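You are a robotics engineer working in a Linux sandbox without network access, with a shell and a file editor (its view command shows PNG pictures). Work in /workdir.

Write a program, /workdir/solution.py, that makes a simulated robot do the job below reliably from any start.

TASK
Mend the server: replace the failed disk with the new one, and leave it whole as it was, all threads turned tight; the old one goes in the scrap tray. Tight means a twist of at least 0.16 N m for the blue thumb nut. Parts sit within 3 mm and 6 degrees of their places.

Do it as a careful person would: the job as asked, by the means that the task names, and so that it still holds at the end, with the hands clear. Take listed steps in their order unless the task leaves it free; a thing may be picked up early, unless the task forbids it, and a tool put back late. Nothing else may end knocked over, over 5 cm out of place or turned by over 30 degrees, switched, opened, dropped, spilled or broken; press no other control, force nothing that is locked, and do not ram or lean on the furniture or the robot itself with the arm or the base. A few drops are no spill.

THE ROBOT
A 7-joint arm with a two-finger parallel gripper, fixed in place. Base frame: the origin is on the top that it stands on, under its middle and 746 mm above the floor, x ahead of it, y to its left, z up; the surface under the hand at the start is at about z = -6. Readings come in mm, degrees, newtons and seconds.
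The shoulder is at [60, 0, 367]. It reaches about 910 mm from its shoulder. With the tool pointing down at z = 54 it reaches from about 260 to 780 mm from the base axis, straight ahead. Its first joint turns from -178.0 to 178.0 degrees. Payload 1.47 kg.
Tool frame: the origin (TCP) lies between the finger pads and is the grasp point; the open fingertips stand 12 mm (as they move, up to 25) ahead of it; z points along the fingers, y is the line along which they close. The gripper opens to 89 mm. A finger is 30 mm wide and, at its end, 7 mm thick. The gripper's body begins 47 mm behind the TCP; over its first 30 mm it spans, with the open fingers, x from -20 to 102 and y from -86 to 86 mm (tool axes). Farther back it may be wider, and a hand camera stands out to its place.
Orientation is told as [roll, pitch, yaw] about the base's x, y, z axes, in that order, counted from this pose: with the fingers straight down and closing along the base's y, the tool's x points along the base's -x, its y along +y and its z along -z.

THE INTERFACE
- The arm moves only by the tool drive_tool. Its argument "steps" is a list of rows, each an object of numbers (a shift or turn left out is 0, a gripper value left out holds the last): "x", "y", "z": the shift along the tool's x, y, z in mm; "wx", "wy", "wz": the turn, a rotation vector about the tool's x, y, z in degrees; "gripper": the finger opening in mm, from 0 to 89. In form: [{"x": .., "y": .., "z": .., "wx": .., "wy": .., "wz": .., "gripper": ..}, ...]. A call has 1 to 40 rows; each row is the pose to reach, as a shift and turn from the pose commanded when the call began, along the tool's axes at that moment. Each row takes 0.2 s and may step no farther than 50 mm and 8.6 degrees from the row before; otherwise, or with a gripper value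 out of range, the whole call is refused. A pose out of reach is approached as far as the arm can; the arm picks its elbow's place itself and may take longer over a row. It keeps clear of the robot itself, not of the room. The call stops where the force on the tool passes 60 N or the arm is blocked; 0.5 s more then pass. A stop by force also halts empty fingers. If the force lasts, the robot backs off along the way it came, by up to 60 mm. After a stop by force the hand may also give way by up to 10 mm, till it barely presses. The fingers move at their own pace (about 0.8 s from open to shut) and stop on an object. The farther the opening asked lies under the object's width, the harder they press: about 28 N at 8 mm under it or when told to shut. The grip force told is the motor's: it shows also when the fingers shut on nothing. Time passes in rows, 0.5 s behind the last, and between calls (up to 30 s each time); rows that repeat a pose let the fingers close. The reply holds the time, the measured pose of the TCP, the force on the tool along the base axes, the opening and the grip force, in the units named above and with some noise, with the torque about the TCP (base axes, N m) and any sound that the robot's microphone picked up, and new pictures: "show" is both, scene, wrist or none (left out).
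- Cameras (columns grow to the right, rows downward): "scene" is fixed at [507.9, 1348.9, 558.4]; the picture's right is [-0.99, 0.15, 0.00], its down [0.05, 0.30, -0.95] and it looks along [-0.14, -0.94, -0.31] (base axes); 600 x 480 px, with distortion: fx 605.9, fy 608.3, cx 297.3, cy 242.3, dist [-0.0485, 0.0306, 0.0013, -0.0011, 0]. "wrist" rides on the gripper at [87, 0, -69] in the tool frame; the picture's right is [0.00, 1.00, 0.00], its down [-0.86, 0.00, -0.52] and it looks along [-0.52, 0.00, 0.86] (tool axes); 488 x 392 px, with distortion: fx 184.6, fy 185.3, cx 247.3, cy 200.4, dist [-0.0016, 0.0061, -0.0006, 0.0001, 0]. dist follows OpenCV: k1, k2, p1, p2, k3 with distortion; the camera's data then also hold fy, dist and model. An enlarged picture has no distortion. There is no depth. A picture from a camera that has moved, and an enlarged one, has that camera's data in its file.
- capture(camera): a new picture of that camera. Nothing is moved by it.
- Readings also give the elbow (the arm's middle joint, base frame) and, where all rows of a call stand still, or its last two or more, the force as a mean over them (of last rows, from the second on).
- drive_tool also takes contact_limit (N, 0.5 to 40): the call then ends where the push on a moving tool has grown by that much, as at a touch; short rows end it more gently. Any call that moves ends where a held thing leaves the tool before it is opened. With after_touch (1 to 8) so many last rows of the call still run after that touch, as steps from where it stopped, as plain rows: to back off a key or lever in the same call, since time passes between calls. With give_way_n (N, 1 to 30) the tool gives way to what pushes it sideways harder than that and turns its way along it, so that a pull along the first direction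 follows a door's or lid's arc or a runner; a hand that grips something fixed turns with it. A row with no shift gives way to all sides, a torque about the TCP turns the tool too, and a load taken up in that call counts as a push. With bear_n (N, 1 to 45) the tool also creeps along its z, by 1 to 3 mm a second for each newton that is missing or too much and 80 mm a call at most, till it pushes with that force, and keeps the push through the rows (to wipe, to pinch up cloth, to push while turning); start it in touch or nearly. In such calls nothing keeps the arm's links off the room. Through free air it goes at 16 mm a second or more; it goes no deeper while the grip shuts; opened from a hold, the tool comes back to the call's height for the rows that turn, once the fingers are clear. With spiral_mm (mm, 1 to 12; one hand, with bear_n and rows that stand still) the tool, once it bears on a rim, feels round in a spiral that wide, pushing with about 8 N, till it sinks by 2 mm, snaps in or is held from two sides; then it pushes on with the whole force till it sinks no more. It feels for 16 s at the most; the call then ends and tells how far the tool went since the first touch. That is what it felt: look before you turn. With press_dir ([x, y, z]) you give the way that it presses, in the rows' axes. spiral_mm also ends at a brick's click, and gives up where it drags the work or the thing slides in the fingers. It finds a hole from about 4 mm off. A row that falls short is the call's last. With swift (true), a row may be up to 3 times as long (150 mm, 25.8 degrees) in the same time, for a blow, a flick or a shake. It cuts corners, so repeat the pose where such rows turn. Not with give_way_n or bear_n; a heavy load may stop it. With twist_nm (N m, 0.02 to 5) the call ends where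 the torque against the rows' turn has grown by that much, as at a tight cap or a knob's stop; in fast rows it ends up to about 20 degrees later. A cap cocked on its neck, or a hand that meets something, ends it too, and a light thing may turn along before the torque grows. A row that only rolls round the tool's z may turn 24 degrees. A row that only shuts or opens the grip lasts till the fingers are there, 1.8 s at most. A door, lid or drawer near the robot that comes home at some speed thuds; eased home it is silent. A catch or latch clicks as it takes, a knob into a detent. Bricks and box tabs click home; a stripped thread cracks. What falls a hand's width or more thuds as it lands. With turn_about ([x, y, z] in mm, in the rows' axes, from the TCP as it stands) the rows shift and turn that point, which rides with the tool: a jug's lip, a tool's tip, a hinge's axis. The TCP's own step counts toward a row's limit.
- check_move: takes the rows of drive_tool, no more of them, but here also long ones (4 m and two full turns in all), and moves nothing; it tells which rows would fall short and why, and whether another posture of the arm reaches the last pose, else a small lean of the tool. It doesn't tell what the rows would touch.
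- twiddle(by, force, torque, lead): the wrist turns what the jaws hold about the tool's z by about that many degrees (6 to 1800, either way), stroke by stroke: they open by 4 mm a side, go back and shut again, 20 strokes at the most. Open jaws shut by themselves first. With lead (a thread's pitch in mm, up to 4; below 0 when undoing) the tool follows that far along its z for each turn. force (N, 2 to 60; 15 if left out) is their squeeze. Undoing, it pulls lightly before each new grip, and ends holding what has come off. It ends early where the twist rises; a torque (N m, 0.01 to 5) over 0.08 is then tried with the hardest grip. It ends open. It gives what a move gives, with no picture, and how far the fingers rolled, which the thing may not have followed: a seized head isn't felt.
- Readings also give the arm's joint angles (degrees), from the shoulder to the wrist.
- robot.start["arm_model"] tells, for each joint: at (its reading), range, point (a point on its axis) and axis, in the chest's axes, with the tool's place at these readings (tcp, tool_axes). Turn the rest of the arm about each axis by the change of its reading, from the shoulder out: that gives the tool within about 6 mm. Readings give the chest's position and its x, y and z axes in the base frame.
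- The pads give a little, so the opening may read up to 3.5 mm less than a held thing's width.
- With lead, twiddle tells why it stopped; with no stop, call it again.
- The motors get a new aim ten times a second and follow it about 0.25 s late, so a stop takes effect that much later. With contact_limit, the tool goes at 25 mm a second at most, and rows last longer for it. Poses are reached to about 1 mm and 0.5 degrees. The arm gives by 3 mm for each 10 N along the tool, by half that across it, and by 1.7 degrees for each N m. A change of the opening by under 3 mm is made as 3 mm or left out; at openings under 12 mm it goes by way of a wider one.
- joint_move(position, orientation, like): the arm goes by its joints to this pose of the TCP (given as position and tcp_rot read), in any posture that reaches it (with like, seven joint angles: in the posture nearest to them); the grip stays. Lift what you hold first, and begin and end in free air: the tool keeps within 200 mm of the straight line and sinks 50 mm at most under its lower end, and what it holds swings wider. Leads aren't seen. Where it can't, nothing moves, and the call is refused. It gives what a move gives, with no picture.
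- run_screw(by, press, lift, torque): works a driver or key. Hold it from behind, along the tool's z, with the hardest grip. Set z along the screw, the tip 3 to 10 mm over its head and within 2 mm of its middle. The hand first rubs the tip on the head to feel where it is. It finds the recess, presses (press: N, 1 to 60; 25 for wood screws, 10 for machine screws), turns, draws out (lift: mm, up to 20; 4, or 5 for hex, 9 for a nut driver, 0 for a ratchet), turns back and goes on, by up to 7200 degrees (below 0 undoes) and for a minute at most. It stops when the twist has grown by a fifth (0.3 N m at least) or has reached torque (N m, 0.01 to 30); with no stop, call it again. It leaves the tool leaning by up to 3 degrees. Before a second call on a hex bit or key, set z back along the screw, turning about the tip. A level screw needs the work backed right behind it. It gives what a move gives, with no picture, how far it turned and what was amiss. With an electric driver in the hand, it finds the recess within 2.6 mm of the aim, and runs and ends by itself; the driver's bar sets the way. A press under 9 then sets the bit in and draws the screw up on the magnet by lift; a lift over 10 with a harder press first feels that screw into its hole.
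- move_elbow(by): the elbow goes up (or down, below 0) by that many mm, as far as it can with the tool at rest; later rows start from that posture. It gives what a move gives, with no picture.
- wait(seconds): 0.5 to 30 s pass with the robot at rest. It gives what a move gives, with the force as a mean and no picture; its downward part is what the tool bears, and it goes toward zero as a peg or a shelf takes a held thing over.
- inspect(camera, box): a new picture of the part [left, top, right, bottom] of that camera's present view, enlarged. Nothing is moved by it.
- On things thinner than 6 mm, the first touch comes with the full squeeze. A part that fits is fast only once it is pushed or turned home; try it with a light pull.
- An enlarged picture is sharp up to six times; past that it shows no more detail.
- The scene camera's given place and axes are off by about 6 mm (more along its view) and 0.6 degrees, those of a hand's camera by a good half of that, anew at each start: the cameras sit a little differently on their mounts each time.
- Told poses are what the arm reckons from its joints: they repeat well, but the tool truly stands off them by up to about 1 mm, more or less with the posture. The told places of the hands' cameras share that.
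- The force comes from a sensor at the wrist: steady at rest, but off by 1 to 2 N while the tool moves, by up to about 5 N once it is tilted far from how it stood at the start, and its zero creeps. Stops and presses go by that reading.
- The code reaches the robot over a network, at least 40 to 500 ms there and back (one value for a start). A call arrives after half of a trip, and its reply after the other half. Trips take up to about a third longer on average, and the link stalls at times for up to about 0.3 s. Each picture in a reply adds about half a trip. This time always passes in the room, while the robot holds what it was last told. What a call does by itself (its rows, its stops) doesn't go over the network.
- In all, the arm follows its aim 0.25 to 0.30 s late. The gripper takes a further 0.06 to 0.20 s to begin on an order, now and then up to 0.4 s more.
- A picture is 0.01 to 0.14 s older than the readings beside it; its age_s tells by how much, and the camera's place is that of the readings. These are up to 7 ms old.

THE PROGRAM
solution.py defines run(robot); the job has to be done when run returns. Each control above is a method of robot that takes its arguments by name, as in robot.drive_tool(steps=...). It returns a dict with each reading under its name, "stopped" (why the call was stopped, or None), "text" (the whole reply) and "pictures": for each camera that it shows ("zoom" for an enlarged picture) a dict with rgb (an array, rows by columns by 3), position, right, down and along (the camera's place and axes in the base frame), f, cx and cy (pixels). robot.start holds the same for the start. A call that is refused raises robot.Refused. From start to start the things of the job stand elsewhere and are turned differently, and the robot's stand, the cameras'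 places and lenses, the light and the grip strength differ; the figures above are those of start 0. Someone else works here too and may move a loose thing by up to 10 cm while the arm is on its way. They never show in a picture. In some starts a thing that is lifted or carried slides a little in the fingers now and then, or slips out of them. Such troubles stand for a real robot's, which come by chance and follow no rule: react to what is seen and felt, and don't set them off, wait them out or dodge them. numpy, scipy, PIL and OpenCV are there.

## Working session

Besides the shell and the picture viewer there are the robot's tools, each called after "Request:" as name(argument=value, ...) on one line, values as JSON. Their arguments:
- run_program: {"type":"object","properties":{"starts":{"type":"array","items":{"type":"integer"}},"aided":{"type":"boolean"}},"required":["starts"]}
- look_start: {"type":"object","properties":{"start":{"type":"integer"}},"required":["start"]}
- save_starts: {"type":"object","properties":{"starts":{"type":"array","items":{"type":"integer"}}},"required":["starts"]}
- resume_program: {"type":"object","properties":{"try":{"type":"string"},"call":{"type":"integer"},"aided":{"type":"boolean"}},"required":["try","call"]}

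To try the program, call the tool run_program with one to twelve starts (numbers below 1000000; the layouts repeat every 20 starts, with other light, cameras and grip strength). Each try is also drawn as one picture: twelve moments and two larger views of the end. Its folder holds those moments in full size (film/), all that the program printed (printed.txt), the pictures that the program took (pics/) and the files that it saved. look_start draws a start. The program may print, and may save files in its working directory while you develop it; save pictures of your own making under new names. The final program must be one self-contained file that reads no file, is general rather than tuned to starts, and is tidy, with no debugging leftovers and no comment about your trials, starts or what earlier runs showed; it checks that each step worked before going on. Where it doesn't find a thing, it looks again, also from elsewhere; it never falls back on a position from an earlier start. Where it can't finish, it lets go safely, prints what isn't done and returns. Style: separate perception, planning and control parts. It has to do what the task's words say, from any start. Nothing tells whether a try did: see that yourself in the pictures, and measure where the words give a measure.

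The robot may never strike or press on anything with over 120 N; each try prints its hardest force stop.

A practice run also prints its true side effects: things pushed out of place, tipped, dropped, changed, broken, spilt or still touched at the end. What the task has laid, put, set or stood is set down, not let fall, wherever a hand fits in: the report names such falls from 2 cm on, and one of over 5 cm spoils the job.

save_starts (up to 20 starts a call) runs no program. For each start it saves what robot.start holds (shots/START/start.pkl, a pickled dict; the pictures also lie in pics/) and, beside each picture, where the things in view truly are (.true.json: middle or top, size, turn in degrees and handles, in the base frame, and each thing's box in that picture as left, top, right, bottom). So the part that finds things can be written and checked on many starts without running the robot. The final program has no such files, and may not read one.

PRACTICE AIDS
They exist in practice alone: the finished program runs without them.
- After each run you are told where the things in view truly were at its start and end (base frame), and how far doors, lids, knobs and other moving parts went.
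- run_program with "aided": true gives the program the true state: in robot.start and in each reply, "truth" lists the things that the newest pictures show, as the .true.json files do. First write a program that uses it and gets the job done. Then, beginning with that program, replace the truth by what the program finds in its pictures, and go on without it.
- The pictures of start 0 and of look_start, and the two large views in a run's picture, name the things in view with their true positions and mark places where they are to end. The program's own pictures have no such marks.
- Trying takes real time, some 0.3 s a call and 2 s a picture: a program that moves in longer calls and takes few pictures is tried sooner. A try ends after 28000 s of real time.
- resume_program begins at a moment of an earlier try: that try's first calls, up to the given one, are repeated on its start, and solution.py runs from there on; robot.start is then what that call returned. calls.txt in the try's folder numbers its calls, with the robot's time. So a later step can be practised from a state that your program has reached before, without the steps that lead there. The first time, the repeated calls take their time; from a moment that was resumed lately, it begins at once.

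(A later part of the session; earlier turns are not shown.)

```bash
cd /workdir && ls && wc -l src/* && cat dev/build.sh && cat dev/x3.py && cat dev/lg.sh
```

```text
__pycache__
dev
pics
runs
shots
solution.py
src
start0
survey.py
   83 src/00_head.py
  277 src/10_shapes.py
  391 src/20_perception.py
  311 src/30_planning.py
  170 src/40_control.py
  711 src/50_job.py
 1943 total
#!/bin/bash
# build.sh [final] ; extra dev files may follow "dev"
cd /workdir
if [ "$1" = final ]; then cat src/*.py > solution.py; else cat src/*.py dev/debug.py "${@:2}" > solution.py; fi
python3 -c "import solution" && wc -l solution.py

# ---- experiment: forced drops
_X=dict(rng=None,at=None,done=set(),k=0,tr=0)
PICK=4; AMONG=range(8); STOP=True
def _order(j,part):
    back=j.new.mounted
    return {j.hood:7 if back else 0,j.fan:6 if back else 1,j.bar:5 if back else 2,j.old:3,j.new:4}.get(part)
def _arm_drop(j,*a):
    if _X['rng'] is None:
        _X['rng']=np.random.default_rng(int(abs(j.robot.start['pictures']['scene']['position'][0])*10)); _X['todo']=set(_X['rng'].choice(AMONG,PICK,replace=False).tolist())
    k=_order(j,j.held); _X['at']=None
    if k in _X['todo']:
        _X['todo'].remove(k); _X['at']=j.arm.reply['time_s']+_X['rng'].uniform(2,11)+(3 if k==3 else 0); _log('DROP armed',k,_X['at'])
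_wrap(Job,'lift',None,_arm_drop)
_send1=Arm.send
def _send2(self,rows,**k):
    if _X['at'] is not None and _G['job'].held:
        t=self.reply['time_s']+0.3; last=np.zeros(3)
        for i,row in enumerate(rows):
            p=np.array([row.get(a,0) for a in 'xyz']); t+=max(0.2,np.linalg.norm(p-last)/25 if 'contact_limit' in k else 0); last=p
            if t>_X['at']:
                _X['at']=None; w=self.opening
                rows=[dict(r) for r in rows[:i+3]]; rows[i]['gripper']=min(w+16,89)
                try: _send1(self,rows,**k)
                except Trouble: pass
                self.note(self.robot.wait(seconds=0.5))
                _send1(self,[{'gripper':max(w-12,0)}])
                raise Trouble('FORCED '+_G['job'].held.name)
    return _send1(self,rows,**k)
Arm.send=_send2
def _attempt(self,step,*a):
    if STOP and _X['rng'] is not None and not _X['todo']: return False
    self.in_work=None
    for _ in range(3):
        self.goes_well(self.straighten)
        if self.goes_well(step,*a): return True
        if not any(self.goes_well(self.recover) for _ in range(3)): return False
    return False
Job.attempt=_attempt
_pr=print
def print(*a,**k):
    if a and str(a[0]).startswith('Not done'): a=('ALL DROPS HANDLED' if not _X['todo'] and _X.get('ok') else a[0][:50],)
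    _pr(*a,**k)
_wrap(Job,'attempt',lambda s,r,*a:_X.update(ok=True) if r is True and _X['rng'] is not None and not _X['todo'] else None)
#!/bin/bash
# lg.sh run_start from to [all]: condensed log
f=/workdir/runs/$1/log.txt
if [ -n "$4" ]; then sed -n "$2,$3p" $f; else awk -v a=$2 -v b=$3 'NR>=a&&NR<=b{print NR, $0}' $f | grep -E "locate|GRIP|SPOT|STOP|WIGGLE|!!|short|thud" | awk '/!!/{if(p)next;p=1;print;next}{p=0;print}'; fi | sed -E "s/ +/ /g; s/\[ /[/g; s/locate_//; s/ d \[.*\]//; s/([0-9])\.[0-9]?( |\]|,)/\1\2/g; s/'//g; s/contact_limit/cl/; s/ Tz \S+//" | cut -c1-190
```

```bash
cd /workdir && cat src/50_job.py
```

```text
PITCH, THREAD_TURNS = 1.0, 6.0
SNUG, TIGHT = 0.18, 0.26                     # N m: where a nut has met the hood, and tight with a margin
SERVER_HEIGHT, HEADROOM = 165.0, 23.0


class Job:
    """The steps of the repair.  Each looks before it acts and checks what it did."""

    def __init__(self, robot):
        self.robot = robot
        self.arm = Arm(robot)
        self.cameras = Cameras(robot, self.arm)
        self.server = Thing('server', case_shape())
        self.mat = Thing('mat', mat_shape())
        self.tray = Thing('scrap tray', tray_shape())
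        self.stand = Thing('stand of the new disk', stand_shape())
        self.nuts = [Thing(f'{which} thumb nut', nut_shape(), nut_grips(), pose(x, 0, NUT_SEAT), entry=12, pull=6)
                     for which, x in zip(('first', 'second'), STUDS)]
        self.hood = Thing('hood', hood_shape(), hood_grips(), pose(z=HOOD_SEAT), entry=14)
        self.fan = Thing('fan deck', fan_shape(), fan_grips(), pose(z=FAN_SEAT), entry=28)
        self.bar = Thing('clamp bar', bar_shape(), bar_grips(), pose(z=BAR_SEAT), entry=38)
        self.old = Thing('failed disk', failed_disk_shape(), disk_grips(), entry=70, pull=40)
        self.new = Thing('new disk', disk_shape('deep green', (0, 1, 0)), disk_grips(), entry=70, pull=40)
        self.good = [Thing('good disk', disk_shape('grey'), seat=pose(x, 0, DISK_SEAT)) for x in SLOTS]
        self.covers, self.disks = [self.hood, self.fan, self.bar], [self.old, self.new]
        self.fixtures = []                   # (shape, pose) of whatever else stands on the bench
        self.no_parking = []                 # (shape, pose) of spaces to set nothing down in
        self.held, self.hold = None, None    # the part in the hand, and its pose in the tool's frame
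        self.in_work = self.grip = self.origin = None        # the part last taken, how, and where from

    # ---- What is where ----

    def parts(self):
        return self.covers + self.disks + self.nuts + self.good

    def things(self):
        """All things whose place is known."""
        everything = [self.server, self.tray, self.stand] + self.parts()
        return [thing for thing in everything if thing.place is not None and not thing.lost]

    def level(self):
        """The height of the mat's top."""
        known = [thing.place[2, 3] for thing in (self.mat, self.server) if thing.place is not None]
        return known[0] if known else 0.0

    def ground(self, point):
        """The height of the mat, or of the bench beside it, under a point."""
        beside = abs(carry(inverse(self.mat.place), point)) > self.mat.shape.bounds()[1]
        return self.level() - MAT_HEIGHT * beside[:2].any()

    def seat_of(self, part):
        return self.server.place @ part.seat

    def over_server(self, part):
        return part in self.parts() and (abs(carry(inverse(self.server.place), part.middle())[:2]) < (85, 55)).all()

    def is_seated(self, part):
        """Whether a part is in its seat, or a nut on its thread."""
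        if part.seat is None:
            return False
        miss = inverse(self.seat_of(part)) @ part.place
        rise, turn = (PITCH * THREAD_TURNS, 0) if part in self.nuts else (0, wrap(heading(miss), 180))
        return np.hypot(*miss[:2, 3]) < 2.5 and -2.5 < miss[2, 3] < rise + 2.5 and max(lean(miss), abs(turn)) < 4

    def note(self, thing, place):
        """A thing is here; the server's mounted parts have gone along with it."""
        thing.place, thing.lost = place, False
        for part in self.parts() if thing is self.server else ():
            if part.mounted:
                part.place = place @ part.seat

    def looks_of(self, thing):
        """The shape that a thing is known by, and where on it that sits: the closed server by its hood."""
        closed = thing is self.server and self.hood.mounted
        return (self.hood.shape, self.hood.seat) if closed else (thing.shape, np.eye(4))

    def view_of(self, shape, places, margin):
        """A picture of the space around a shape's edges, at these places."""
        if self.held:
            self.held.place = self.arm.tool @ self.hold
        points = np.vstack([carry(place, shape.edges[:, :3]) + (x, y, 0)
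                            for place, x, y in product(places, (-margin, margin), (-margin, margin))])
        screens = [(thing.shape, thing.place) for thing in self.things()]
        if not shape.period:                 # keep a nut from being taken for its twin
            screens += [(nut.shape, nut.place @ np.diag([1.7, 1.7, 1.7, 1])) for nut in self.nuts if not nut.lost]
        return self.cameras.wrist(points, screens)

    def sight(self, thing, guesses=None, slack=None, radius=8, turn=6):
        """Look for a thing near its place or near guesses, from where the hand is.  True if found."""
        shape, shift = self.looks_of(thing)
        guesses = [guess @ shift for guess in guesses or [thing.place]]
        slack = slack or (RESTING if lean(guesses[0]) < 1 else TUMBLED)
        fit = locate_among(self.view_of(shape, guesses, max(radius, 8)), shape, guesses, slack, radius, turn)
        if fit.support >= FOUND:
            self.note(thing, fit.pose @ inverse(shift))
        return fit.support >= FOUND

    def sight_mounted(self, part):
        """Look for a part in its seat, or for a nut along its stud."""
        seat = self.seat_of(part)
        if part in self.nuts:
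            return self.sight(part, [seat @ pose(z=rise) for rise in (0, 2, 4, 6)], ON_STUD, radius=0)
        return self.sight(part, [seat])

    def look_down_on(self, thing):
        """Bring the hand over a thing."""
        top = extent(*thing.shape.bounds(), thing.place)[1][2]
        tool = tool_over(pose(*within_reach(thing.middle(), 290, 720)[:2]), top + 85, heading(self.server.place))
        self.travel(self.overhead(tool), thing.grips[0].opening if thing.grips and not self.held else None)

    def find(self, thing):
        """Go over a thing and measure its place; look further if it has been moved."""
        if thing.mounted:
            self.find(self.server)
            if thing is self.hood or self.sight_mounted(thing):
                return
        for _ in range(3):
            if not thing.lost:
                self.look_down_on(thing)
                if self.sight(thing):
                    return
            self.hunt(thing)
            if lean(thing.place) > 1:
                return
        raise Trouble(f'the {thing.name} cannot be made out')

    def haunts(self, thing):
        """Where a lost thing may be, likeliest first: points, and how far around them."""
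        shape, shift = self.looks_of(thing)
        last, top = carry(thing.place @ shift, shape.middle()), carry(self.server.place, (0, 0, NUT_SEAT))
        if thing in self.parts() and np.hypot(*(last - top)[:2]) < 130 and last[2] > top[2] - 100:
            yield top, 60
        below = np.r_[last[:2], self.level() + shift[2, 3] + 20]
        yield below, 220
        for turn in range(0, 360, 90):
            yield below + carry(pose(rz=heading(self.server.place) + turn), (300, 0, 0)), 220

    def look_round(self, thing, point, radius, last):
        """The best fit of a thing near a point, to pictures from three sides."""
        shape, shift = self.looks_of(thing)
        middle, views = shape.middle(), []
        for tool in stations(point, self.ceiling(DOWNWARD) + 10):
            self.goes_well(self.travel, tool, None if self.held else 89)
            views.append(self.view_of(shape, [pose(*point, rz=turn) @ pose(*-middle) for turn in (0, 90)], radius + 20))
        places = scatter(shape, last, point, radius, self.level() + shift[2, 3], tumbles=thing in self.parts())
        return locate_anywhere(views, shape, places)

    def hunt(self, thing):
        """Search for a thing that is not where it was: in its seat, near by, and then all round."""
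        shape, shift = self.looks_of(thing)
        thing.lost, thing.mounted = True, False
        if thing.seat is not None and self.over_server(thing):
            self.look_down_on(self.server)
            if self.sight_mounted(thing) and self.is_seated(thing):
                thing.mounted = True
                return
            thing.lost = True
        for point, radius in self.haunts(thing):
            fit = self.look_round(thing, point, radius, thing.place @ shift)
            if fit.support >= LIKELY:
                fit = self.look_round(thing, carry(fit.pose, shape.middle()), 20, fit.pose)
                if fit.support >= CONFIRMED:
                    self.note(thing, (upright(fit.pose) if lean(fit.pose) < 2 else fit.pose) @ inverse(shift))
                    thing.mounted = self.is_seated(thing)
                    return self.straighten()
        raise Trouble(f'the {thing.name} is not to be seen')

    # ---- Getting to know the bench ----

    def vantage_points(self):
        """Where to look for the server: where the scene camera suggests, then all round."""
        for guess in spot_server(self.cameras.scene())[:2]:
            yield guess[:3, 3]
        first = bearing(self.robot.start['position'])
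        for turn in (0, 25, -25):
            yield carry(pose(rz=first + turn), (450, 0, 0))

    def find_server(self):
        """Find the closed server, and learn from its hood how the hand camera sits."""
        for point in self.vantage_points():
            self.travel(lookout(point, 340, bearing(point)), opening=89)
            for guess in spot_server(self.cameras.wrist())[:2]:
                fit = locate_hood(self.view_of(self.hood.shape, [guess @ self.hood.seat], 25), guess)
                if fit.support >= FOUND:
                    return self.calibrate_on(fit.pose)
        raise Trouble('the server is not to be seen')

    def calibrate_on(self, hood):
        views, places = [], []
        away = bearing(hood[:2, 3])
        for camera, tilt, height in ((away - 95, 20, 185), (away - 5, 0, 160), (away + 85, 0, 160),
                                     (outward(hood), 30, 230)):
            self.travel(tool_over(upright(hood), height, camera) @ pose(ry=tilt))
            views.append(self.view_of(self.hood.shape, [hood], 18))
            fit = locate_hood(views[-1], upright(hood) @ inverse(self.hood.seat))
            if fit.support < FOUND:
                raise Trouble('the hood was lost from sight')
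            places.append(fit.pose)
        mount, hood, left = calibrate(views, self.hood.shape, places)
        if left > 0.3:
            raise Trouble('the views of the hood disagree')
        self.cameras.mount = mount
        top = carry(hood, (0, 0, NUT_SEAT - HOOD_SEAT))
        self.note(self.server, pose(*top, rz=outward(hood)) @ pose(z=-NUT_SEAT))

    def survey(self):
        """Find the mat, the scrap tray and the new disk."""
        server = self.server.place
        for turn in (0, 60, -60):
            self.travel(lookout(carry(server, (-70, 0, 0)), 314, heading(server) + turn), opening=89)
            view = self.view_of(self.mat.shape, [server], 120)
            for thing, radius, turning in ((self.mat, 120, 6), (self.tray, 360, 40), (self.new, 300, 6)):
                if thing.place is None:
                    fit = locate(view, thing.shape, server, RESTING, radius, turning)
                    if fit.support >= 0.5:
                        thing.place = pose(*fit.pose[:2, 3], server[2, 3], rz=heading(fit.pose))
            if all(thing.place is not None for thing in (self.mat, self.tray, self.new)):
                mat, beside = self.mat.place, apron(self.mat.place)
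                litter = [(x, y, 10, 10, 0, 100) for x, y, _ in beside[clutter(view, carry(mat, beside))]]
                self.fixtures = [backdrop(mat), (block_shape(*litter), mat)]
                self.stand.place = self.new.place
                return
        raise Trouble('the mat, the scrap tray or the new disk is not to be seen')

    # ---- Handling ----

    def ceiling(self, tool):
        """The TCP's height at which the hand, turned like this, and its load pass over everything."""
        bodies = [(hand_shape(36), tool)] + ([(self.held.shape, tool @ self.hold)] if self.held else [])
        tops = [extent(*thing.shape.bounds(), thing.place)[1][2] for thing in self.things() if thing is not self.held]
        unseen = self.level() + SERVER_HEIGHT + DISK_HEIGHT * any(part.lost for part in self.parts())
        return max(tops + [unseen]) + HEADROOM + tool[2, 3] - undersides(bodies).min()

    def overhead(self, tool):
        """A tool pose, raised into free air."""
        return raised(tool, max(self.ceiling(tool) - tool[2, 3], 0))

    def travel(self, target, opening=None):
        """Go to a pose by way of free air, and feel the way down to it."""
        arm, here = self.arm, self.arm.aim
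        height = max(map(self.ceiling, [here] + arm.route([target], 100)))
        if np.hypot(*(target - here)[:2, 3]) < 10 and np.linalg.norm(offset(here, target)[3:]) < 10:
            height = min(height, here[2, 3])
        elif here[2, 3] < height - 3:
            arm.move(raised(here, height - here[2, 3]), step=30)
        descent = height - target[2, 3] if height > target[2, 3] + 3 else 0
        above = raised(target, descent)
        if abs(offset(arm.aim, above)).max() > 1 or abs((opening or arm.opening) - arm.opening) > 3:
            arm.move(above, step=30 if self.held else 45, opening=opening)
        if descent and arm.feel(target, 8):
            raise Trouble('something is in the way of the hand')

    def straighten(self):
        """Give the arm its natural posture again, in free air and with an empty hand."""
        if self.arm.twisted() and not self.held:
            point = (self.arm.aim if self.server.place is None else self.server.place)[:2, 3]
            self.travel(tool_over(pose(*point), max(self.ceiling(DOWNWARD) + 70, self.arm.aim[2, 3]), bearing(point)))
            self.arm.untwist()

    def grips_for(self, part, without=()):
        """The grips that there is room for on a part, or would be without some other parts."""
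        others = [(thing.shape, thing.place) for thing in self.things() if thing not in (part, *without)]
        middle, obstacles = part.middle(), [] if part.mounted else others + self.fixtures
        return grip_choices(part, part.place, self.ground(middle), bearing(middle), obstacles)

    def choose_grip(self, part, without=()):
        """The best of those grips that is in reach, if any; those that have failed come last."""
        for grip in sorted(self.grips_for(part, without), key=part.failures):
            tool, near = (tool for _, tool in approach(grip, part.place))
            if (grip.plain or not part.mounted) and self.arm.reaches([self.overhead(near), near, tool]):
                return grip
        return None

    def make_room(self, part):
        """Move aside the fewest loose parts that keep the hand from a part."""
        loose = [other for other in self.nuts + self.covers
< truncated lines 277-371 >
... place):
        """The tool's pose that brings the held part to a place."""
        return place @ inverse(self.hold)

    def height_over(self, place):
        """How far the held part is over a place."""
        return (self.arm.tool @ self.hold - place)[2, 3]

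    def let_go(self):
        """Open the fingers and draw them back, clear of the part."""
        arm, part, self.held = self.arm, self.held, None
        part.place = arm.tool @ self.hold
        arm.open(self.grip.opening)
        arm.feel(arm.aim @ pose(z=-STAND_OFF / 2), 8)
        arm.move(raised(arm.aim @ pose(z=-STAND_OFF / 2), 10))

    def free_spot(self):
        others = [(thing.shape.hull(), thing.place) for thing in self.things() if thing is not self.held]
        obstacles = others + self.fixtures + self.no_parking
        return parking_place(self.held, self.grip, heading(self.server.place), self.mat.place, obstacles)

    def park(self):
        """Set the held part down on a free piece of the mat, as nearly upright as its grip allows."""
        arm, part, spot = self.arm, self.held, self.free_spot()
        self.travel(self.overhead(self.tool_for(spot)))
        blocked = arm.feel(self.tool_for(raised(spot, 45)), 8)
        if not blocked:
            self.check_hold()
        if blocked or arm.feel(self.tool_for(raised(spot, 5)), 5):
            self.no_parking.append((part.shape.hull(), spot))
            raise Trouble(f'something is in the way of the {part.name}')
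        if not arm.feel(self.tool_for(raised(spot, -10)), 4, step=1.5):
            raise Trouble(f'the {part.name} did not meet the mat')
        self.let_go()
        part.place = spot
        if not self.sight(part):
            self.find(part)

    def put_away(self):
        """Set the held part down by touch alone: a disk where it came from, else on a free spot."""
        tool = self.tool_for(self.origin if self.held in self.disks else self.free_spot())
        self.travel(self.overhead(tool))
        self.arm.feel(raised(tool, -10), 4, step=3)
        self.let_go()

    def lower_into(self, seat, rest=0.0):
        """Lower the held part onto its studs or into its slot, till it rests this far over its seat."""
        part, arm = self.held, self.arm
        seat = seat @ pose(rz=-heading(self.grip.tool))
        clear = self.level() + STUD_TOP + 15 - seat[2, 3]
        self.travel(self.tool_for(seat @ pose(z=clear)))
        self.check_hold()
        arm.move(self.tool_for(seat @ pose(z=clear - 8)))
        for x, y in ((0, 0), (0, 0), (2, 0), (-2, 0), (0, 2), (0, -2)):
            if arm.feel(self.tool_for(seat @ pose(x, y, part.entry + 4)), 6):
                raise Trouble(f'the {part.name} met something over its seat')
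            arm.trim()
            if self.sink(seat @ pose(x, y), max(part.entry - 5, rest + 2), step=1.2) \
                    and self.sink(seat, rest + 6, step=3) and self.sink(seat, rest + 1.5, step=1.5, beyond=6):
                if self.height_over(seat) < rest - 3:
                    raise Trouble(f'the {part.name} did not meet its seat')
                return
            arm.feel(arm.aim @ pose(z=self.height_over(seat) - part.entry - 8), 8)
            self.check_hold()
        raise Trouble(f'the {part.name} does not go down to its seat')

    def sink(self, seat, height, step, beyond=0.0):
        """Lower the held part to a height over a seat, and wiggle it past what catches it.  True
        if it got there.  It may go on beyond that height until it touches."""
        for _ in range(3):
            target = self.tool_for(seat @ pose(z=height - beyond))
            if self.height_over(seat) < height or not self.arm.feel(target, 5, step):
                return True
            if self.height_over(seat) >= height:
                self.arm.wiggle(1.5, 4)
        return self.height_over(seat) < height

    def check_seated(self, part):
        """See that a part sits in its place."""
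        if part is not self.hood:
            self.find(self.server)
        part.mounted = self.sight_mounted(part) and self.is_seated(part)
        if not part.mounted:
            raise Trouble(f'the {part.name} does not sit in its place')

    def take_off(self, part):
        if self.held or part.lost or self.over_server(part):
            self.pick_up(part)
            self.park()

    def put_back(self, part):
        if not part.mounted:
            self.find(self.server)
            self.pick_up(part)
            self.lower_into(self.seat_of(part))
            self.let_go()
        self.check_seated(part)

    # ---- The thumb nuts ----

    def roll_back(self, nut, grip, angle):
        """Let go of a nut, roll back above the hood's handle, and come down to a new grip."""
        arm = self.arm
        rise = max(0.0, 38 - offset(self.seat_of(nut), arm.aim)[2])
        rows = [{'gripper': self.grip.opening}, {'z': -rise}] + arm.roll_rows(angle, 24, depth=-rise)
        x, y, z = offset(arm.aim, grip)[:3].tolist()
        arm.send(rows + [{'x': x, 'y': y, 'z': -rise, 'wz': angle}, {'x': x, 'y': y, 'z': z, 'wz': angle}])
        arm.aim = grip
        arm.trim(0.7)

    def turns_undone(self, nut):
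        return offset(self.seat_of(nut), nut.place)[2] / PITCH

    def undo(self, nut):
        """Take a nut off its stud and set it aside."""
        if nut.mounted:
            self.run_up(nut)
            self.grasp(nut)
        self.take_off(nut)

    def run_up(self, nut):
        """Turn a nut, stroke by stroke, until it follows a light pull."""
        arm = self.arm
        first, last = stroke_ends(self.seat_of(nut), self.server.place)
        stroke = (last - first) / 360
        self.reach_for(nut, first)
        turns = self.turns_undone(nut)
        seat = nut.place @ pose(z=-PITCH * turns)
        while turns < 2 * THREAD_TURNS:
            arm.send([{'gripper': self.grip.width - 12}] + arm.roll_rows(first - last, 24, -PITCH * stroke))
            arm.check_width(self.grip.width)
            turns += stroke
            nut.place = seat @ pose(z=PITCH * min(turns, THREAD_TURNS), rz=last - first)
            if turns > THREAD_TURNS + 0.2 and not arm.feel(arm.aim @ pose(z=-4), 3.5, step=0.5):
                nut.place = nut.place @ pose(z=4)
                return
            self.roll_back(nut, tool_over(nut.place, self.grip.tool[2, 3], first), last - first)
        raise Trouble(f'the {nut.name} does not come off')

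    def find_stud(self, nut):
        """The nut's seat, measured on its stud."""
        self.find(self.server)
        shape, seat = stud_shape(), self.seat_of(nut)
        foot = seat @ pose(z=-NUT_SEAT)
        self.travel(tool_over(seat, 70, outward(seat)) @ pose(-25))
        view = self.view_of(shape, [foot], 12)
        view.screens = []
        fit = locate(view, shape, foot, (2, 2, 0.05, 0.01, 0.01, 0.01), 3)
        if fit.support < 0.55:
            raise Trouble(f'the stud of the {nut.name} cannot be made out')
        return fit.pose @ pose(z=NUT_SEAT, rz=outward(seat) - heading(fit.pose))

    def screw_on(self, nut):
        if not nut.mounted:
            seat = self.find_stud(nut)
            self.pick_up(nut)
            self.lower_into(seat, rest=PITCH * THREAD_TURNS)
            self.let_go()
            self.check_seated(nut)
        tight = self.run_down(nut)
        self.arm.open(self.grip.opening)
        self.check_seated(nut)
        if self.turns_undone(nut) > 2:
            self.undo(nut)
            raise Trouble(f'the {nut.name} did not go down its thread')
        if not tight:
            raise Trouble(f'the {nut.name} does not get tight')

    def run_down(self, nut):
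        """Turn a nut down, stroke by stroke.  True once it is tight."""
        arm = self.arm
        first, last = stroke_ends(self.seat_of(nut), self.server.place)
        self.reach_for(nut, last)
        turns = self.turns_undone(nut)
        seat = nut.place @ pose(z=-PITCH * turns)
        snug = turns < 1
        while turns > -THREAD_TURNS / 2:
            if not snug:
                arm.shut(self.grip.width)
                snug = arm.send(arm.roll_rows(last - first, 12, PITCH * (last - first) / 360), twist_nm=SNUG)
            elif self.tighten(nut):
                return True
            else:
                snug = False
            turned = wrap(last - heading(arm.aim) - 120) + 120
            turns -= turned / 360
            self.roll_back(nut, tool_over(seat, self.grip.tool[2, 3] + PITCH * max(turns, 0), last), -turned)
        return False

    def tighten(self, nut):
        """Turn a snug nut on in small steps.  True once enough twist has been measured twice."""
        arm = self.arm
        idle = []
        for _ in range(3):
            arm.note(self.robot.wait(seconds=0.5))
            idle.append(arm.twist())
        arm.shut(self.grip.width)
        enough = 0
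        for _ in range(12):
            arm.send([{'wz': 3 if enough else 6}])
            enough += arm.twist() - np.mean(idle) >= TIGHT
            if enough == 2:
                return True
        return False

    # ---- The disks ----

    def find_failed_disk(self):
        self.find(self.server)
        slots = failed_slots(self.view_of(self.server.shape, [self.server.place], 5), self.server.place)
        if len(slots) != 1:
            raise Trouble(f'{len(slots)} disks are marked as failed')
        self.old.seat = self.new.seat = self.good.pop(SLOTS.index(slots[0])).seat
        self.old.mounted = True
        self.note(self.server, self.server.place)

    def is_scrapped(self):
        """Look whether the failed disk lies in the tray."""
        self.find(self.tray)
        return not (self.held or self.old.mounted) and self.sight(
            self.old, lying_disk(self.tray.place @ pose(z=3.5, rz=90)), LOOSE, 20, 20)

    def scrap(self):
        """Pull the failed disk and lay it flat in the tray."""
        arm = self.arm
        if self.is_scrapped():
            return
        if self.old.mounted:                 # the new disk will have to face the same way
            self.reach_for(self.old)
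            self.new.grips = disk_grips(plain=[round(heading(self.grip.tool)) % 360])
            self.grasp(self.old)
        self.pick_up(self.old)
        for last_tilt, side in product((8, 20, 30), (-1, 1) if np.hypot(*self.tray.place[:2, 3]) > 500 else (1, -1)):
            path = tipping_path(self.tray.place, self.hold, side, last_tilt)
            if arm.reaches([raised(path[0], 190), path[0], path[len(path) // 2], path[-1]]):
                break
        else:
            raise Trouble('the scrap tray is out of reach')
        self.travel(raised(path[0], 120))
        self.check_hold()
        if not self.sight(self.tray):
            raise Trouble('the scrap tray has been moved')
        path = tipping_path(self.tray.place, self.hold, side, last_tilt)
        arm.move(raised(path[0], 60), step=20)
        if arm.feel(raised(path[0], 6), 5) or not arm.feel(raised(path[0], -10), 2.5, step=1.5):
            raise Trouble("the failed disk did not meet the tray's floor")
        if arm.follow(path[3:], contact_limit=18):
            raise Trouble('the failed disk does not lie back')
        self.held = self.in_work = None
        arm.open(76)
        arm.feel(raised(arm.aim, 40), 6)
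        self.old.place = lying_disk(self.tray.place @ pose(z=3.5, rz=90))[0]
        if not self.is_scrapped():
            print('The failed disk was laid in the tray, but cannot be made out there.')

    def fit_new_disk(self):
        arm = self.arm
        self.find(self.server)
        self.pick_up(self.new)
        arm.sounds.clear()
        seat = self.seat_of(self.new)
        self.lower_into(seat, rest=1.4)
        idle = arm.push()
        for _ in range(14):
            if arm.sounds or arm.push() - idle > 44:
                break
            arm.send([{'z': 1.5}])
        arm.move(arm.tool)
        if not arm.sounds and self.height_over(seat) > 1:
            raise Trouble('the new disk does not snap home')
        self.let_go()
        self.check_seated(self.new)

    # ---- The whole job ----

    def recover(self):
        """After a trouble, get the hand into free air and the part in work to where it is safe."""
        arm, part = self.arm, self.in_work
        arm.note(self.robot.wait(seconds=1))
        if self.held and not arm.holds(self.grip.width):
            self.held, part.place, part.lost = None, arm.tool @ self.hold, True
        if not self.held:
            arm.open(min(arm.opening + 8, 89))
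            self.goes_well(arm.feel, arm.aim @ pose(z=-30), 10)
        elif not self.goes_well(self.lift) and self.held:
            self.put_away()
        if part and not part.mounted:
            self.retrieve(part)

    def retrieve(self, part):
        """Take up a part that has got away, and set it down upright; a disk stays in the hand."""
        if not self.held:
            self.find(part)
            part.mounted = self.is_seated(part)
        if not (part.mounted and part in self.nuts):
            self.pick_up(part)
            if part not in self.disks:
                self.park()

    def attempt(self, step, *arguments):
        """Do a step, and try again after a trouble.  True once it is done."""
        self.in_work = None
        for _ in range(5):
            self.goes_well(self.straighten)
            if self.goes_well(step, *arguments):
                return True
            any(self.goes_well(self.recover) for _ in range(2))
        return False

    def goes_well(self, step, *arguments):
        try:
            step(*arguments)
        except (Trouble, self.robot.Refused) as trouble:
            print(f'Trouble: {trouble}.')
            return False
        return True

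    def withdraw(self):
        """Set down what is still in the hand, and lift the hand clear."""
        if self.held:
            self.put_away()
        self.arm.move(raised(self.overhead(self.arm.aim), 50))

    def steps(self):
        return ([('find the server', self.find_server), ('look over the bench', self.survey)]
                + [(f'undo the {nut.name}', self.undo, nut) for nut in self.nuts]
                + [(f'take off the {part.name}', self.take_off, part) for part in self.covers]
                + [('find the failed disk', self.find_failed_disk), ('scrap the failed disk', self.scrap),
                   ('fit the new disk', self.fit_new_disk)]
                + [(f'put back the {part.name}', self.put_back, part) for part in self.covers[::-1]]
                + [(f'tighten the {nut.name}', self.screw_on, nut) for nut in self.nuts[::-1]]
                + [(f'check that the {self.nuts[1].name} is still tight', self.screw_on, self.nuts[1])])


def run(robot):
    job = Job(robot)
    steps = job.steps()
    while steps and job.attempt(*steps[0][1:]):
        steps.pop(0)
    job.goes_well(job.withdraw)
    print('Not done: ' + '; '.join(step[0] for step in steps) + '.' if steps else 'The server is mended.')
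```

```bash
cd /workdir && sed -n 272,376p src/50_job.py
```

```text
        return None

    def make_room(self, part):
        """Move aside the fewest loose parts that keep the hand from a part."""
        loose = [other for other in self.nuts + self.covers
                 if other is not part and not other.mounted and self.choose_grip(other)]
        for count in range(1, len(loose) + 1):
            for others in combinations(loose, count):
                grip = self.choose_grip(part, others)
                if grip:
                    self.no_parking += approach(grip, part.place)
                    for other in others:
                        self.pick_up(other)
                        self.park()
                    return
        raise Trouble(f'there is no way to grip the {part.name}')

    def stays(self, part, within):
        """Look again whether a part is still where it was just seen, and keep the grip aimed at it."""
        middle, tool = part.middle(), part.place @ self.grip.tool
        if not self.sight(part):
            return False
        self.grip = min(part.grips, key=lambda grip: abs(offset(tool, part.place @ grip.tool)).sum())
        return np.linalg.norm(part.middle() - middle) < within

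    def reach_for(self, part, camera=None):
        """Put the open fingers round a part, after a last look from close by.  A nut can be
        gripped with the camera toward a given heading."""
        arm = self.arm
        for _ in range(4):
            self.find(part)
            if camera is None:
                grip = self.choose_grip(part)
            else:
                part.place = part.place @ pose(rz=camera - heading(part.place))
                grip = next(grip for grip in part.grips if grip.plain)
            if not grip:
                self.make_room(part)
                continue
            self.grip = grip
            self.travel(part.place @ self.grip.tool @ pose(z=-STAND_OFF), self.grip.opening)
            if not self.stays(part, 6):
                continue
            if not arm.feel(part.place @ self.grip.tool @ pose(z=-STAND_OFF / 2), 6):
                arm.trim()
                if not self.stays(part, 2):
                    continue
                tool = part.place @ self.grip.tool
                if not arm.feel(tool, 5, step=3) or offset(arm.tool, tool)[2] < 2:
                    return
            part.failed_grips.append(self.grip)
            raise Trouble(f'the fingers met something on their way to the {part.name}')
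        raise Trouble(f'the {part.name} does not stay in its place')

    def grasp(self, part):
        """Shut the fingers on a part and lift it."""
        self.arm.shut(self.grip.width)
        self.held, self.hold = part, inverse(self.arm.tool) @ part.place
        self.in_work, self.origin = part, part.place
        self.lift()
        part.failed_grips.clear()

    def lift(self):
        """Draw the held part straight up, out of whatever guides it."""
        part, arm = self.held, self.arm
        part.place = arm.tool @ self.hold
        clear = self.level() + (STUD_TOP + 12 if self.over_server(part) else 40)
        rise = max(clear - undersides([(part.shape, part.place)]).min(), 20)
        start, mounted, part.mounted = arm.aim, part.mounted, False
        if arm.feel(raised(start, 10), part.pull, step=2.5) or arm.feel(raised(start, rise), 10):
            arm.move(start, step=5)
            self.let_go()
            part.mounted = mounted
            part.failed_grips.append(self.grip)
            raise Trouble(f'the {part.name} is stuck')
        self.check_hold()

    def check_hold(self):
        """See that the part is still in the hand, and how it sits there now."""
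        part = self.held
        self.arm.check_width(self.grip.width)
        view = self.view_of(part.shape, [self.arm.tool @ self.hold], 9)
        tool = self.cameras.tool_of(view)
        fit = locate_held(view, part.shape, tool @ self.hold, tool)
        if fit.support < 0.55:
            raise Trouble(f'the {part.name} cannot be made out in the hand')
        part.place, self.hold = fit.pose, inverse(tool) @ fit.pose

    def pick_up(self, part):
        """Take a part in a plain grip.  One that allows none is first set down in a better way."""
        for _ in range(5):
            if self.held is not part:
                self.reach_for(part)
                self.grasp(part)
            if self.grip.plain:
                return
            self.park()
        raise Trouble(f'the {part.name} cannot be turned upright')

    def tool_for(self, place):
        """The tool's pose that brings the held part to a place."""
        return place @ inverse(self.hold)

    def height_over(self, place):
        """How far the held part is over a place."""
```

```bash
cd /workdir && cat src/30_planning.py
```

```text
# ======================================================================================
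# Planning: poses of things in, poses of the tool out
# ======================================================================================

DOWNWARD = pose(rx=180)                      # turns an upright frame into a tool's, and back
SHOULDER = (60.0, 0.0, 367.0)
STAND_OFF = 50                               # how far from a grip the hand's approach begins
WRIST_EASY, WRIST_LIMIT = 130, 165           # how far the camera turns from facing away from the base

# The tool's pose in a part's frame, the width held and the opening that clears it.  A part is
# worked with in a plain grip; the others serve to free it or to turn it upright.
Grip = namedtuple('Grip', 'tool width opening plain')

# The ways in which a part can rest, with the number of quarter turns that right it.
ATTITUDES = ((pose(), 0), (pose(ry=90), 1), (pose(ry=-90), 1), (pose(rx=180), 2), (pose(rx=90), 2), (pose(rx=-90), 2))


class Thing:
    """Something on the bench, and where it was last seen.  A part of the server also has grips,
    a seat in the server's frame, the height over it at which it meets its guides, and the
    hardest pull (N) that it may take to get it out."""

    def __init__(self, name, shape, grips=(), seat=None, entry=0.0, pull=10):
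        self.name, self.shape, self.grips = name, shape, grips
        self.seat, self.entry, self.pull = seat, entry, pull
        self.place, self.failed_grips = None, []
        self.mounted, self.lost = seat is not None, False

    def middle(self):
        return carry(self.place, self.shape.middle())

    def failures(self, grip):
        return sum(grip is other for other in self.failed_grips)


def grips_at(side, tip, width, opening, turns=(0, 180), plain=()):
    """Grips across a frame's y, from the side that its z points to and tilted either way.  The
    fingers reach down to `tip` over the frame.  Untilted, those turned by `plain` are plain."""
    grips = []
    for turn, tilt in product(turns, range(-60, 61, 15)):
        corner = FINGER_WIDTH / 2 * np.sin(np.radians(tilt))
        tool = side @ pose(rz=turn) @ pose(-corner, 0, tip + abs(corner), ry=tilt) @ pose(z=fingertip(width))
        grips.append(Grip(tool @ DOWNWARD, width, opening, tilt == 0 and turn in plain))
    return grips


def nut_grips():
    turns = range(0, 360, 30)
    return grips_at(pose(), 2.5, 24.5, 33, turns, plain=turns)


def hood_grips():
    grips = grips_at(pose(), 66, 14, 32, plain=(0, 180))
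    for side in (-1, 1):
        grips += grips_at(pose(y=side * 42, rx=180), -24, 2, 22) + grips_at(pose(z=32, rx=side * 90), 20, 64, 76)
    return grips


def fan_grips():
    grips = grips_at(pose(), 2, 48, 60, plain=(0, 180)) + grips_at(pose(z=14, rx=180), 2, 48, 60)
    for side in (-1, 1):
        grips += grips_at(pose(side * 61), 2, 24, 34) + grips_at(pose(side * 61, z=14, rx=180), 2, 24, 34)
        grips += grips_at(pose(z=7, rx=side * 90), 0, 14, 28)
    return grips


def bar_grips():
    grips = grips_at(pose(), 1.8, 24, 36, plain=(0, 180)) + grips_at(pose(z=10, rx=180), 1.2, 24, 36)
    for side in (-1, 1):
        grips += grips_at(pose(side * 55), 1.8, 24, 34) + grips_at(pose(side * 55, z=10, rx=180), 1.2, 24, 34)
        grips += grips_at(pose(z=5, rx=side * 90), -10, 10, 24)
    return grips


def disk_grips(plain=(0, 180)):
    grips = grips_at(pose(), 89, 70, 80, plain=plain)
    for side in (-1, 1):
        grips += grips_at(pose(y=side * 22, rz=90), 88, 7, 22)
        for z in (30, 60, 90):
            grips += grips_at(pose(z=z, ry=side * 90), -2.7, 70, 79)
    return grips


def tool_over(place, height, camera):
    """The tool pointing down a thing's z axis, with its camera side toward a heading."""
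    return place @ pose(z=height, rz=camera - heading(place)) @ DOWNWARD


def outward(place):
    """The heading along a thing's x axis that leads away from the base: easiest for the wrist."""
    away = bearing(place[:2, 3])
    return away + wrap(heading(place) - away, 180)


def lookout(point, height, camera):
    """The tool tilted so that the hand camera looks straight down, near a point."""
    return tool_over(pose(*point), height, camera) @ pose(ry=30)


def stretch(tool, shifts):
    """How far the wrist is from the shoulder, for each shift of a tool pose."""
    x, y, z = carry(inverse(tool), SHOULDER - shifts).T
    return np.hypot(np.hypot(x, y) - 76, z + 247)


def within_reach(point, nearest, farthest):
    """A point, moved toward or away from the base as far as needed."""
    reach = np.hypot(*point[:2])
    return np.r_[point[:2] * np.clip(reach, nearest, farthest) / reach, point[2]]


def stations(point, z):
    """Tool poses at a height from which the hand camera sees a point from three sides."""
    for x, y in ((70, 70), (-150, 50), (-20, -150)):
        at = within_reach(carry(pose(*point[:2], z, rz=bearing(point)), (x, y, 0)), 370, 660)
        ahead, _, up = carry(inverse(pose(*at, rz=bearing(at))), point)
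        yield tool_over(pose(*at), 0, bearing(at)) @ pose(ry=20 + np.degrees(np.arctan2(ahead - 70, 80 - up)))


def at_rest(shape, attitude):
    """The pose of a shape that rests in an attitude, around the origin."""
    low, high = extent(*shape.bounds(), attitude)
    return pose(*-(low + high)[:2] / 2, -low[2]) @ attitude


def scatter(shape, last, point, radius, level, tumbles):
    """A great many poses near a point that a shape may have come to from its last one: at rest on
    the level, and if it tumbles, also propped up in any way."""
    random, count = np.random.default_rng(0), 10000 + 150 * radius
    flat = pose(*point[:2], level) @ poses(random.uniform(-1, 1, (count, 6)) * (radius, radius, 0, 0, 0, 180))
    if not tumbles:
        return flat
    groups = [flat @ at_rest(shape, attitude) for attitude, _ in ATTITUDES]
    for spread in (8, 30, 50, 120):
        shifts = random.uniform(point - radius, point + radius, (count, 3))
        shifts[:, 2] = random.uniform(*np.maximum(point[2] + (-radius, min(radius, 60)), level), count)
        turns = random.normal(0, (spread, spread, spread / 2), (count, 3))
        groups.append(poses(np.c_[shifts, turns]) @ pose(*-carry(last, shape.middle())) @ last)
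    return np.concatenate(groups)


def stroke_ends(stud, server):
    """The widest two camera headings between which the wrist can roll over a stud, such that
    the fingers open clear of the hood's handle at both."""
    away = bearing(stud[:2, 3])
    free = [camera for camera in away + np.arange(-WRIST_EASY, WRIST_EASY + 1)
            if abs(wrap(camera - heading(server), 180)) < 52]
    return free[0], free[-1]


def lying_disk(middle):
    """The four ways in which a disk can lie flat along a frame's x axis, around its origin."""
    return [middle @ pose(rz=way) @ pose(-DISK_HEIGHT / 2, 0, 4, ry=90) @ pose(rz=face)
            for way, face in product((0, 180), repeat=2)]


def extent(low, high, frame):
    """The upright box around a box that is given in a frame."""
    corners = carry(frame, list(product(*zip(low, high))))
    return corners.min(0), corners.max(0)


def apron(mat):
    """Points of the bench along the mat's long side toward the robot, in the mat's frame."""
    side = np.sign(inverse(mat)[1, 3])
    return np.array([(x, side * y, -MAT_HEIGHT) for x in range(-320, 321, 10) for y in range(145, 356, 10)], float)


def backdrop(mat):
    """Shape and pose of the space behind the mat, where the leaflet leans back."""
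    far_side = mat @ pose(rz=180 * (inverse(mat)[1, 3] > 0))
    return block_shape((0, 100, 660, 200, 0, 300)), far_side @ pose(y=168, rx=-25)


def boxes_of(bodies):
    """Middles, and half edges as columns, of the solids of (shape, pose) pairs."""
    solids = [(place, low, high) for shape, place in bodies for low, high, _ in shape.solids]
    return (np.array([carry(place, (low + high) / 2) for place, low, high in solids]),
            np.array([place[:3, :3] * (high - low) / 2 for place, low, high in solids]))


def undersides(bodies):
    """How far down each solid of the bodies reaches."""
    middles, halves = boxes_of(bodies)
    return middles[:, 2] - abs(halves[:, 2]).sum(1)


def clearance(bodies, obstacles, shifts=np.zeros((1, 3))):
    """The least gap between bodies and obstacles, both (shape, pose) pairs, for each shift of the
    bodies.  Two boxes are as far apart as along the axis that separates them best."""
    middles, halves = boxes_of(bodies)
    own = unit(halves.transpose(0, 2, 1))
    room = np.full(len(shifts), 99.0)
    for middle, half in zip(*boxes_of(obstacles)):
        other = np.broadcast_to(unit(half.T), own.shape)
        axes = np.hstack([own, other, unit(np.cross(own[:, :, None], other[:, None]).reshape(-1, 9, 3))])
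        apart = abs(axes @ (shifts.T + (middles - middle)[..., None]))
        gaps = apart - (abs(axes @ halves) + abs(axes @ half)).sum(2, keepdims=True)
        room = np.minimum(room, gaps.max(1).min(0))
    return room


def approach(grip, place):
    """The hand in a grip on a part at a place, and on its way there, as (shape, pose) pairs."""
    return [(hand_shape(grip.opening), place @ grip.tool @ pose(z=-back)) for back in (0, STAND_OFF)]


def clears_bench(grip, place, level):
    """Whether the hand comes from above and stays over a level; the fingertips may just touch."""
    heights = undersides(approach(grip, place)[:1]) - level
    return lean(place @ grip.tool @ DOWNWARD) < 72 and heights.min() > -4 and np.delete(heights, (0, 2)).min() > 8


def best_attitude(part, grip):
    """The most nearly upright pose that a grip can set a part down in, and the turns still left."""
    for attitude, turns_left in ATTITUDES:
        place = at_rest(part.shape, attitude)
        if clears_bench(grip, place, 0):
            return place, turns_left
    return None, None


def grip_choices(part, place, level, away, obstacles=()):
    """The grips that there is room for on a part at a place, those first that get it on best.
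    `away` is the camera heading that is easiest for the wrist."""
    ranked = []
    for grip in part.grips:
        tool, hands = place @ grip.tool, approach(grip, place)
        swing = abs(wrap(heading(tool) - away))
        if swing > WRIST_LIMIT or not clears_bench(grip, place, level):
            continue
        rest, turns_left = best_attitude(part, grip)
        room = clearance(hands, obstacles)[0]
        if rest is not None and room > 1.5 and clearance(hands[:1], [(part.shape, place)])[0] > 0.5:
            tilt = max(lean(tool @ DOWNWARD), lean(rest @ grip.tool @ DOWNWARD))
            lever = np.linalg.norm(carry(grip.tool, (0, 0, fingertip(grip.width))) - part.shape.middle())
            effort = 1000 * turns_left + 300 * (not grip.plain) + 1500 * (swing > WRIST_EASY)
            ranked.append((effort + tilt + lever + swing / 4 - 8 * min(room, 10), grip))
    return [grip for _, grip in sorted(ranked, key=lambda entry: entry[0])]


def parking_poses(part, grip, away):
    """The ways to set a held part down at the origin, each with the grip that takes it up again;
    those first that are easiest for the wrist."""
    options = []
    for turn in range(0, 360, 45):
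        place = pose(rz=away + turn) @ best_attitude(part, grip)[0]
        for later in grip_choices(part, place, 0, away)[:1]:
            swings = [wrap(heading(place @ each.tool) - away) for each in (grip, later)]
            if max(np.abs(swings)) < 100:
                options.append((np.hypot(*swings) + 300 * (not later.plain), place, later))
    return [option[1:] for option in sorted(options, key=lambda option: option[0])]


def parking_place(part, grip, away, mat, obstacles):
    """A place near the server, on the mat or else beside it, where a held part can be set down and
    taken up again clear of the obstacles."""
    beside = apron(mat)
    areas = mat_shape().bounds(), (beside.min(0), beside.max(0))
    for (place, later), (low, high) in product(parking_poses(part, grip, away), areas):
        hands = approach(grip, place) + approach(later, place)
        bodies = hands + [(part.shape.hull(), place)]
        corners = np.array([extent(*solid[:2], pose(rz=-heading(mat)) @ where)
                            for shape, where in bodies for solid in shape.solids])
        footprint = corners[corners[:, 0, 2] < 10].reshape(-1, 3)
        grid = np.array(list(product(np.arange(low[0], high[0], 8), np.arange(low[1], high[1], 8), high[2:])))
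        inside = np.minimum(high - grid - footprint.max(0), grid + footprint.min(0) - low)[:, :2].min(1)
        spots = carry(mat, grid)
        reach = np.array([stretch(tool, spots) for _, tool in hands])
        from_base = np.linalg.norm(spots[:, :2], axis=1)
        room = np.min([clearance(bodies, obstacles, spots), inside + 10, from_base - 280, 630 - reach.max(0)], axis=0)
        best = np.argmax(30 * np.minimum(room, 22) - np.linalg.norm(grid, axis=1))
        if room[best] >= 16:
            return pose(*spots[best]) @ place
    raise Trouble(f'there is no room to set the {part.name} down')


def tipping_path(tray, hold, side, last_tilt):
    """Tool poses that stand the held disk's foot on the tray's floor and then lay it back, so
    that it swivels between the pads.  `hold` is its pose in the tool's frame; the hand ends at
    the tray's end toward the camera (side 1) or at the other (-1)."""
    along = upright(tray) @ pose(rz=90)
    frame = along @ pose(rz=outward(along) - heading(along))
    swivel = np.array([0, 0, 9.0])
    foot = hold[:3, 3] - swivel
    length, askew = np.hypot(foot[0], foot[2]), np.degrees(np.arctan2(foot[0], foot[2]))
    angles = np.arange(28, 76.1, 1.5)
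    path = []
    for angle, tilt in zip(angles, np.linspace(angles[0] + side * askew, last_tilt, len(angles))):
        sine, cosine = np.sin(np.radians(angle)), np.cos(np.radians(angle))
        at = (side * (length * sine - DISK_HEIGHT / 2), 0, 4 + 3.5 * sine + length * cosine)
        path.append(frame @ pose(*at, ry=side * tilt) @ DOWNWARD @ pose(*-swivel))
    return path


def glide(start, end, spin, step, eased=True):
    """Poses along the straight line from one tool pose to another, turning by `spin` about the
    vertical on the way."""
    shift = end[:3, 3] - start[:3, 3]
    tilt = offset(start, pose(rz=-spin) @ end)[3:]
    count = max(np.linalg.norm(shift) / step, (abs(spin) + np.linalg.norm(tilt)) / 8, 1e-6)
    count = int(np.ceil(count + (1.5 if eased and count > 0.2 else 0)))
    pace = np.minimum(np.arange(1, count + 1), np.arange(count, 0, -1)).clip(None, 2.5 if eased else 1)
    path = []
    for share in np.cumsum(pace) / pace.sum():
        between = pose(rz=share * spin) @ start @ pose(0, 0, 0, *share * tilt)
        between[:3, 3] = start[:3, 3] + share * shift
        path.append(between)
    return path
```

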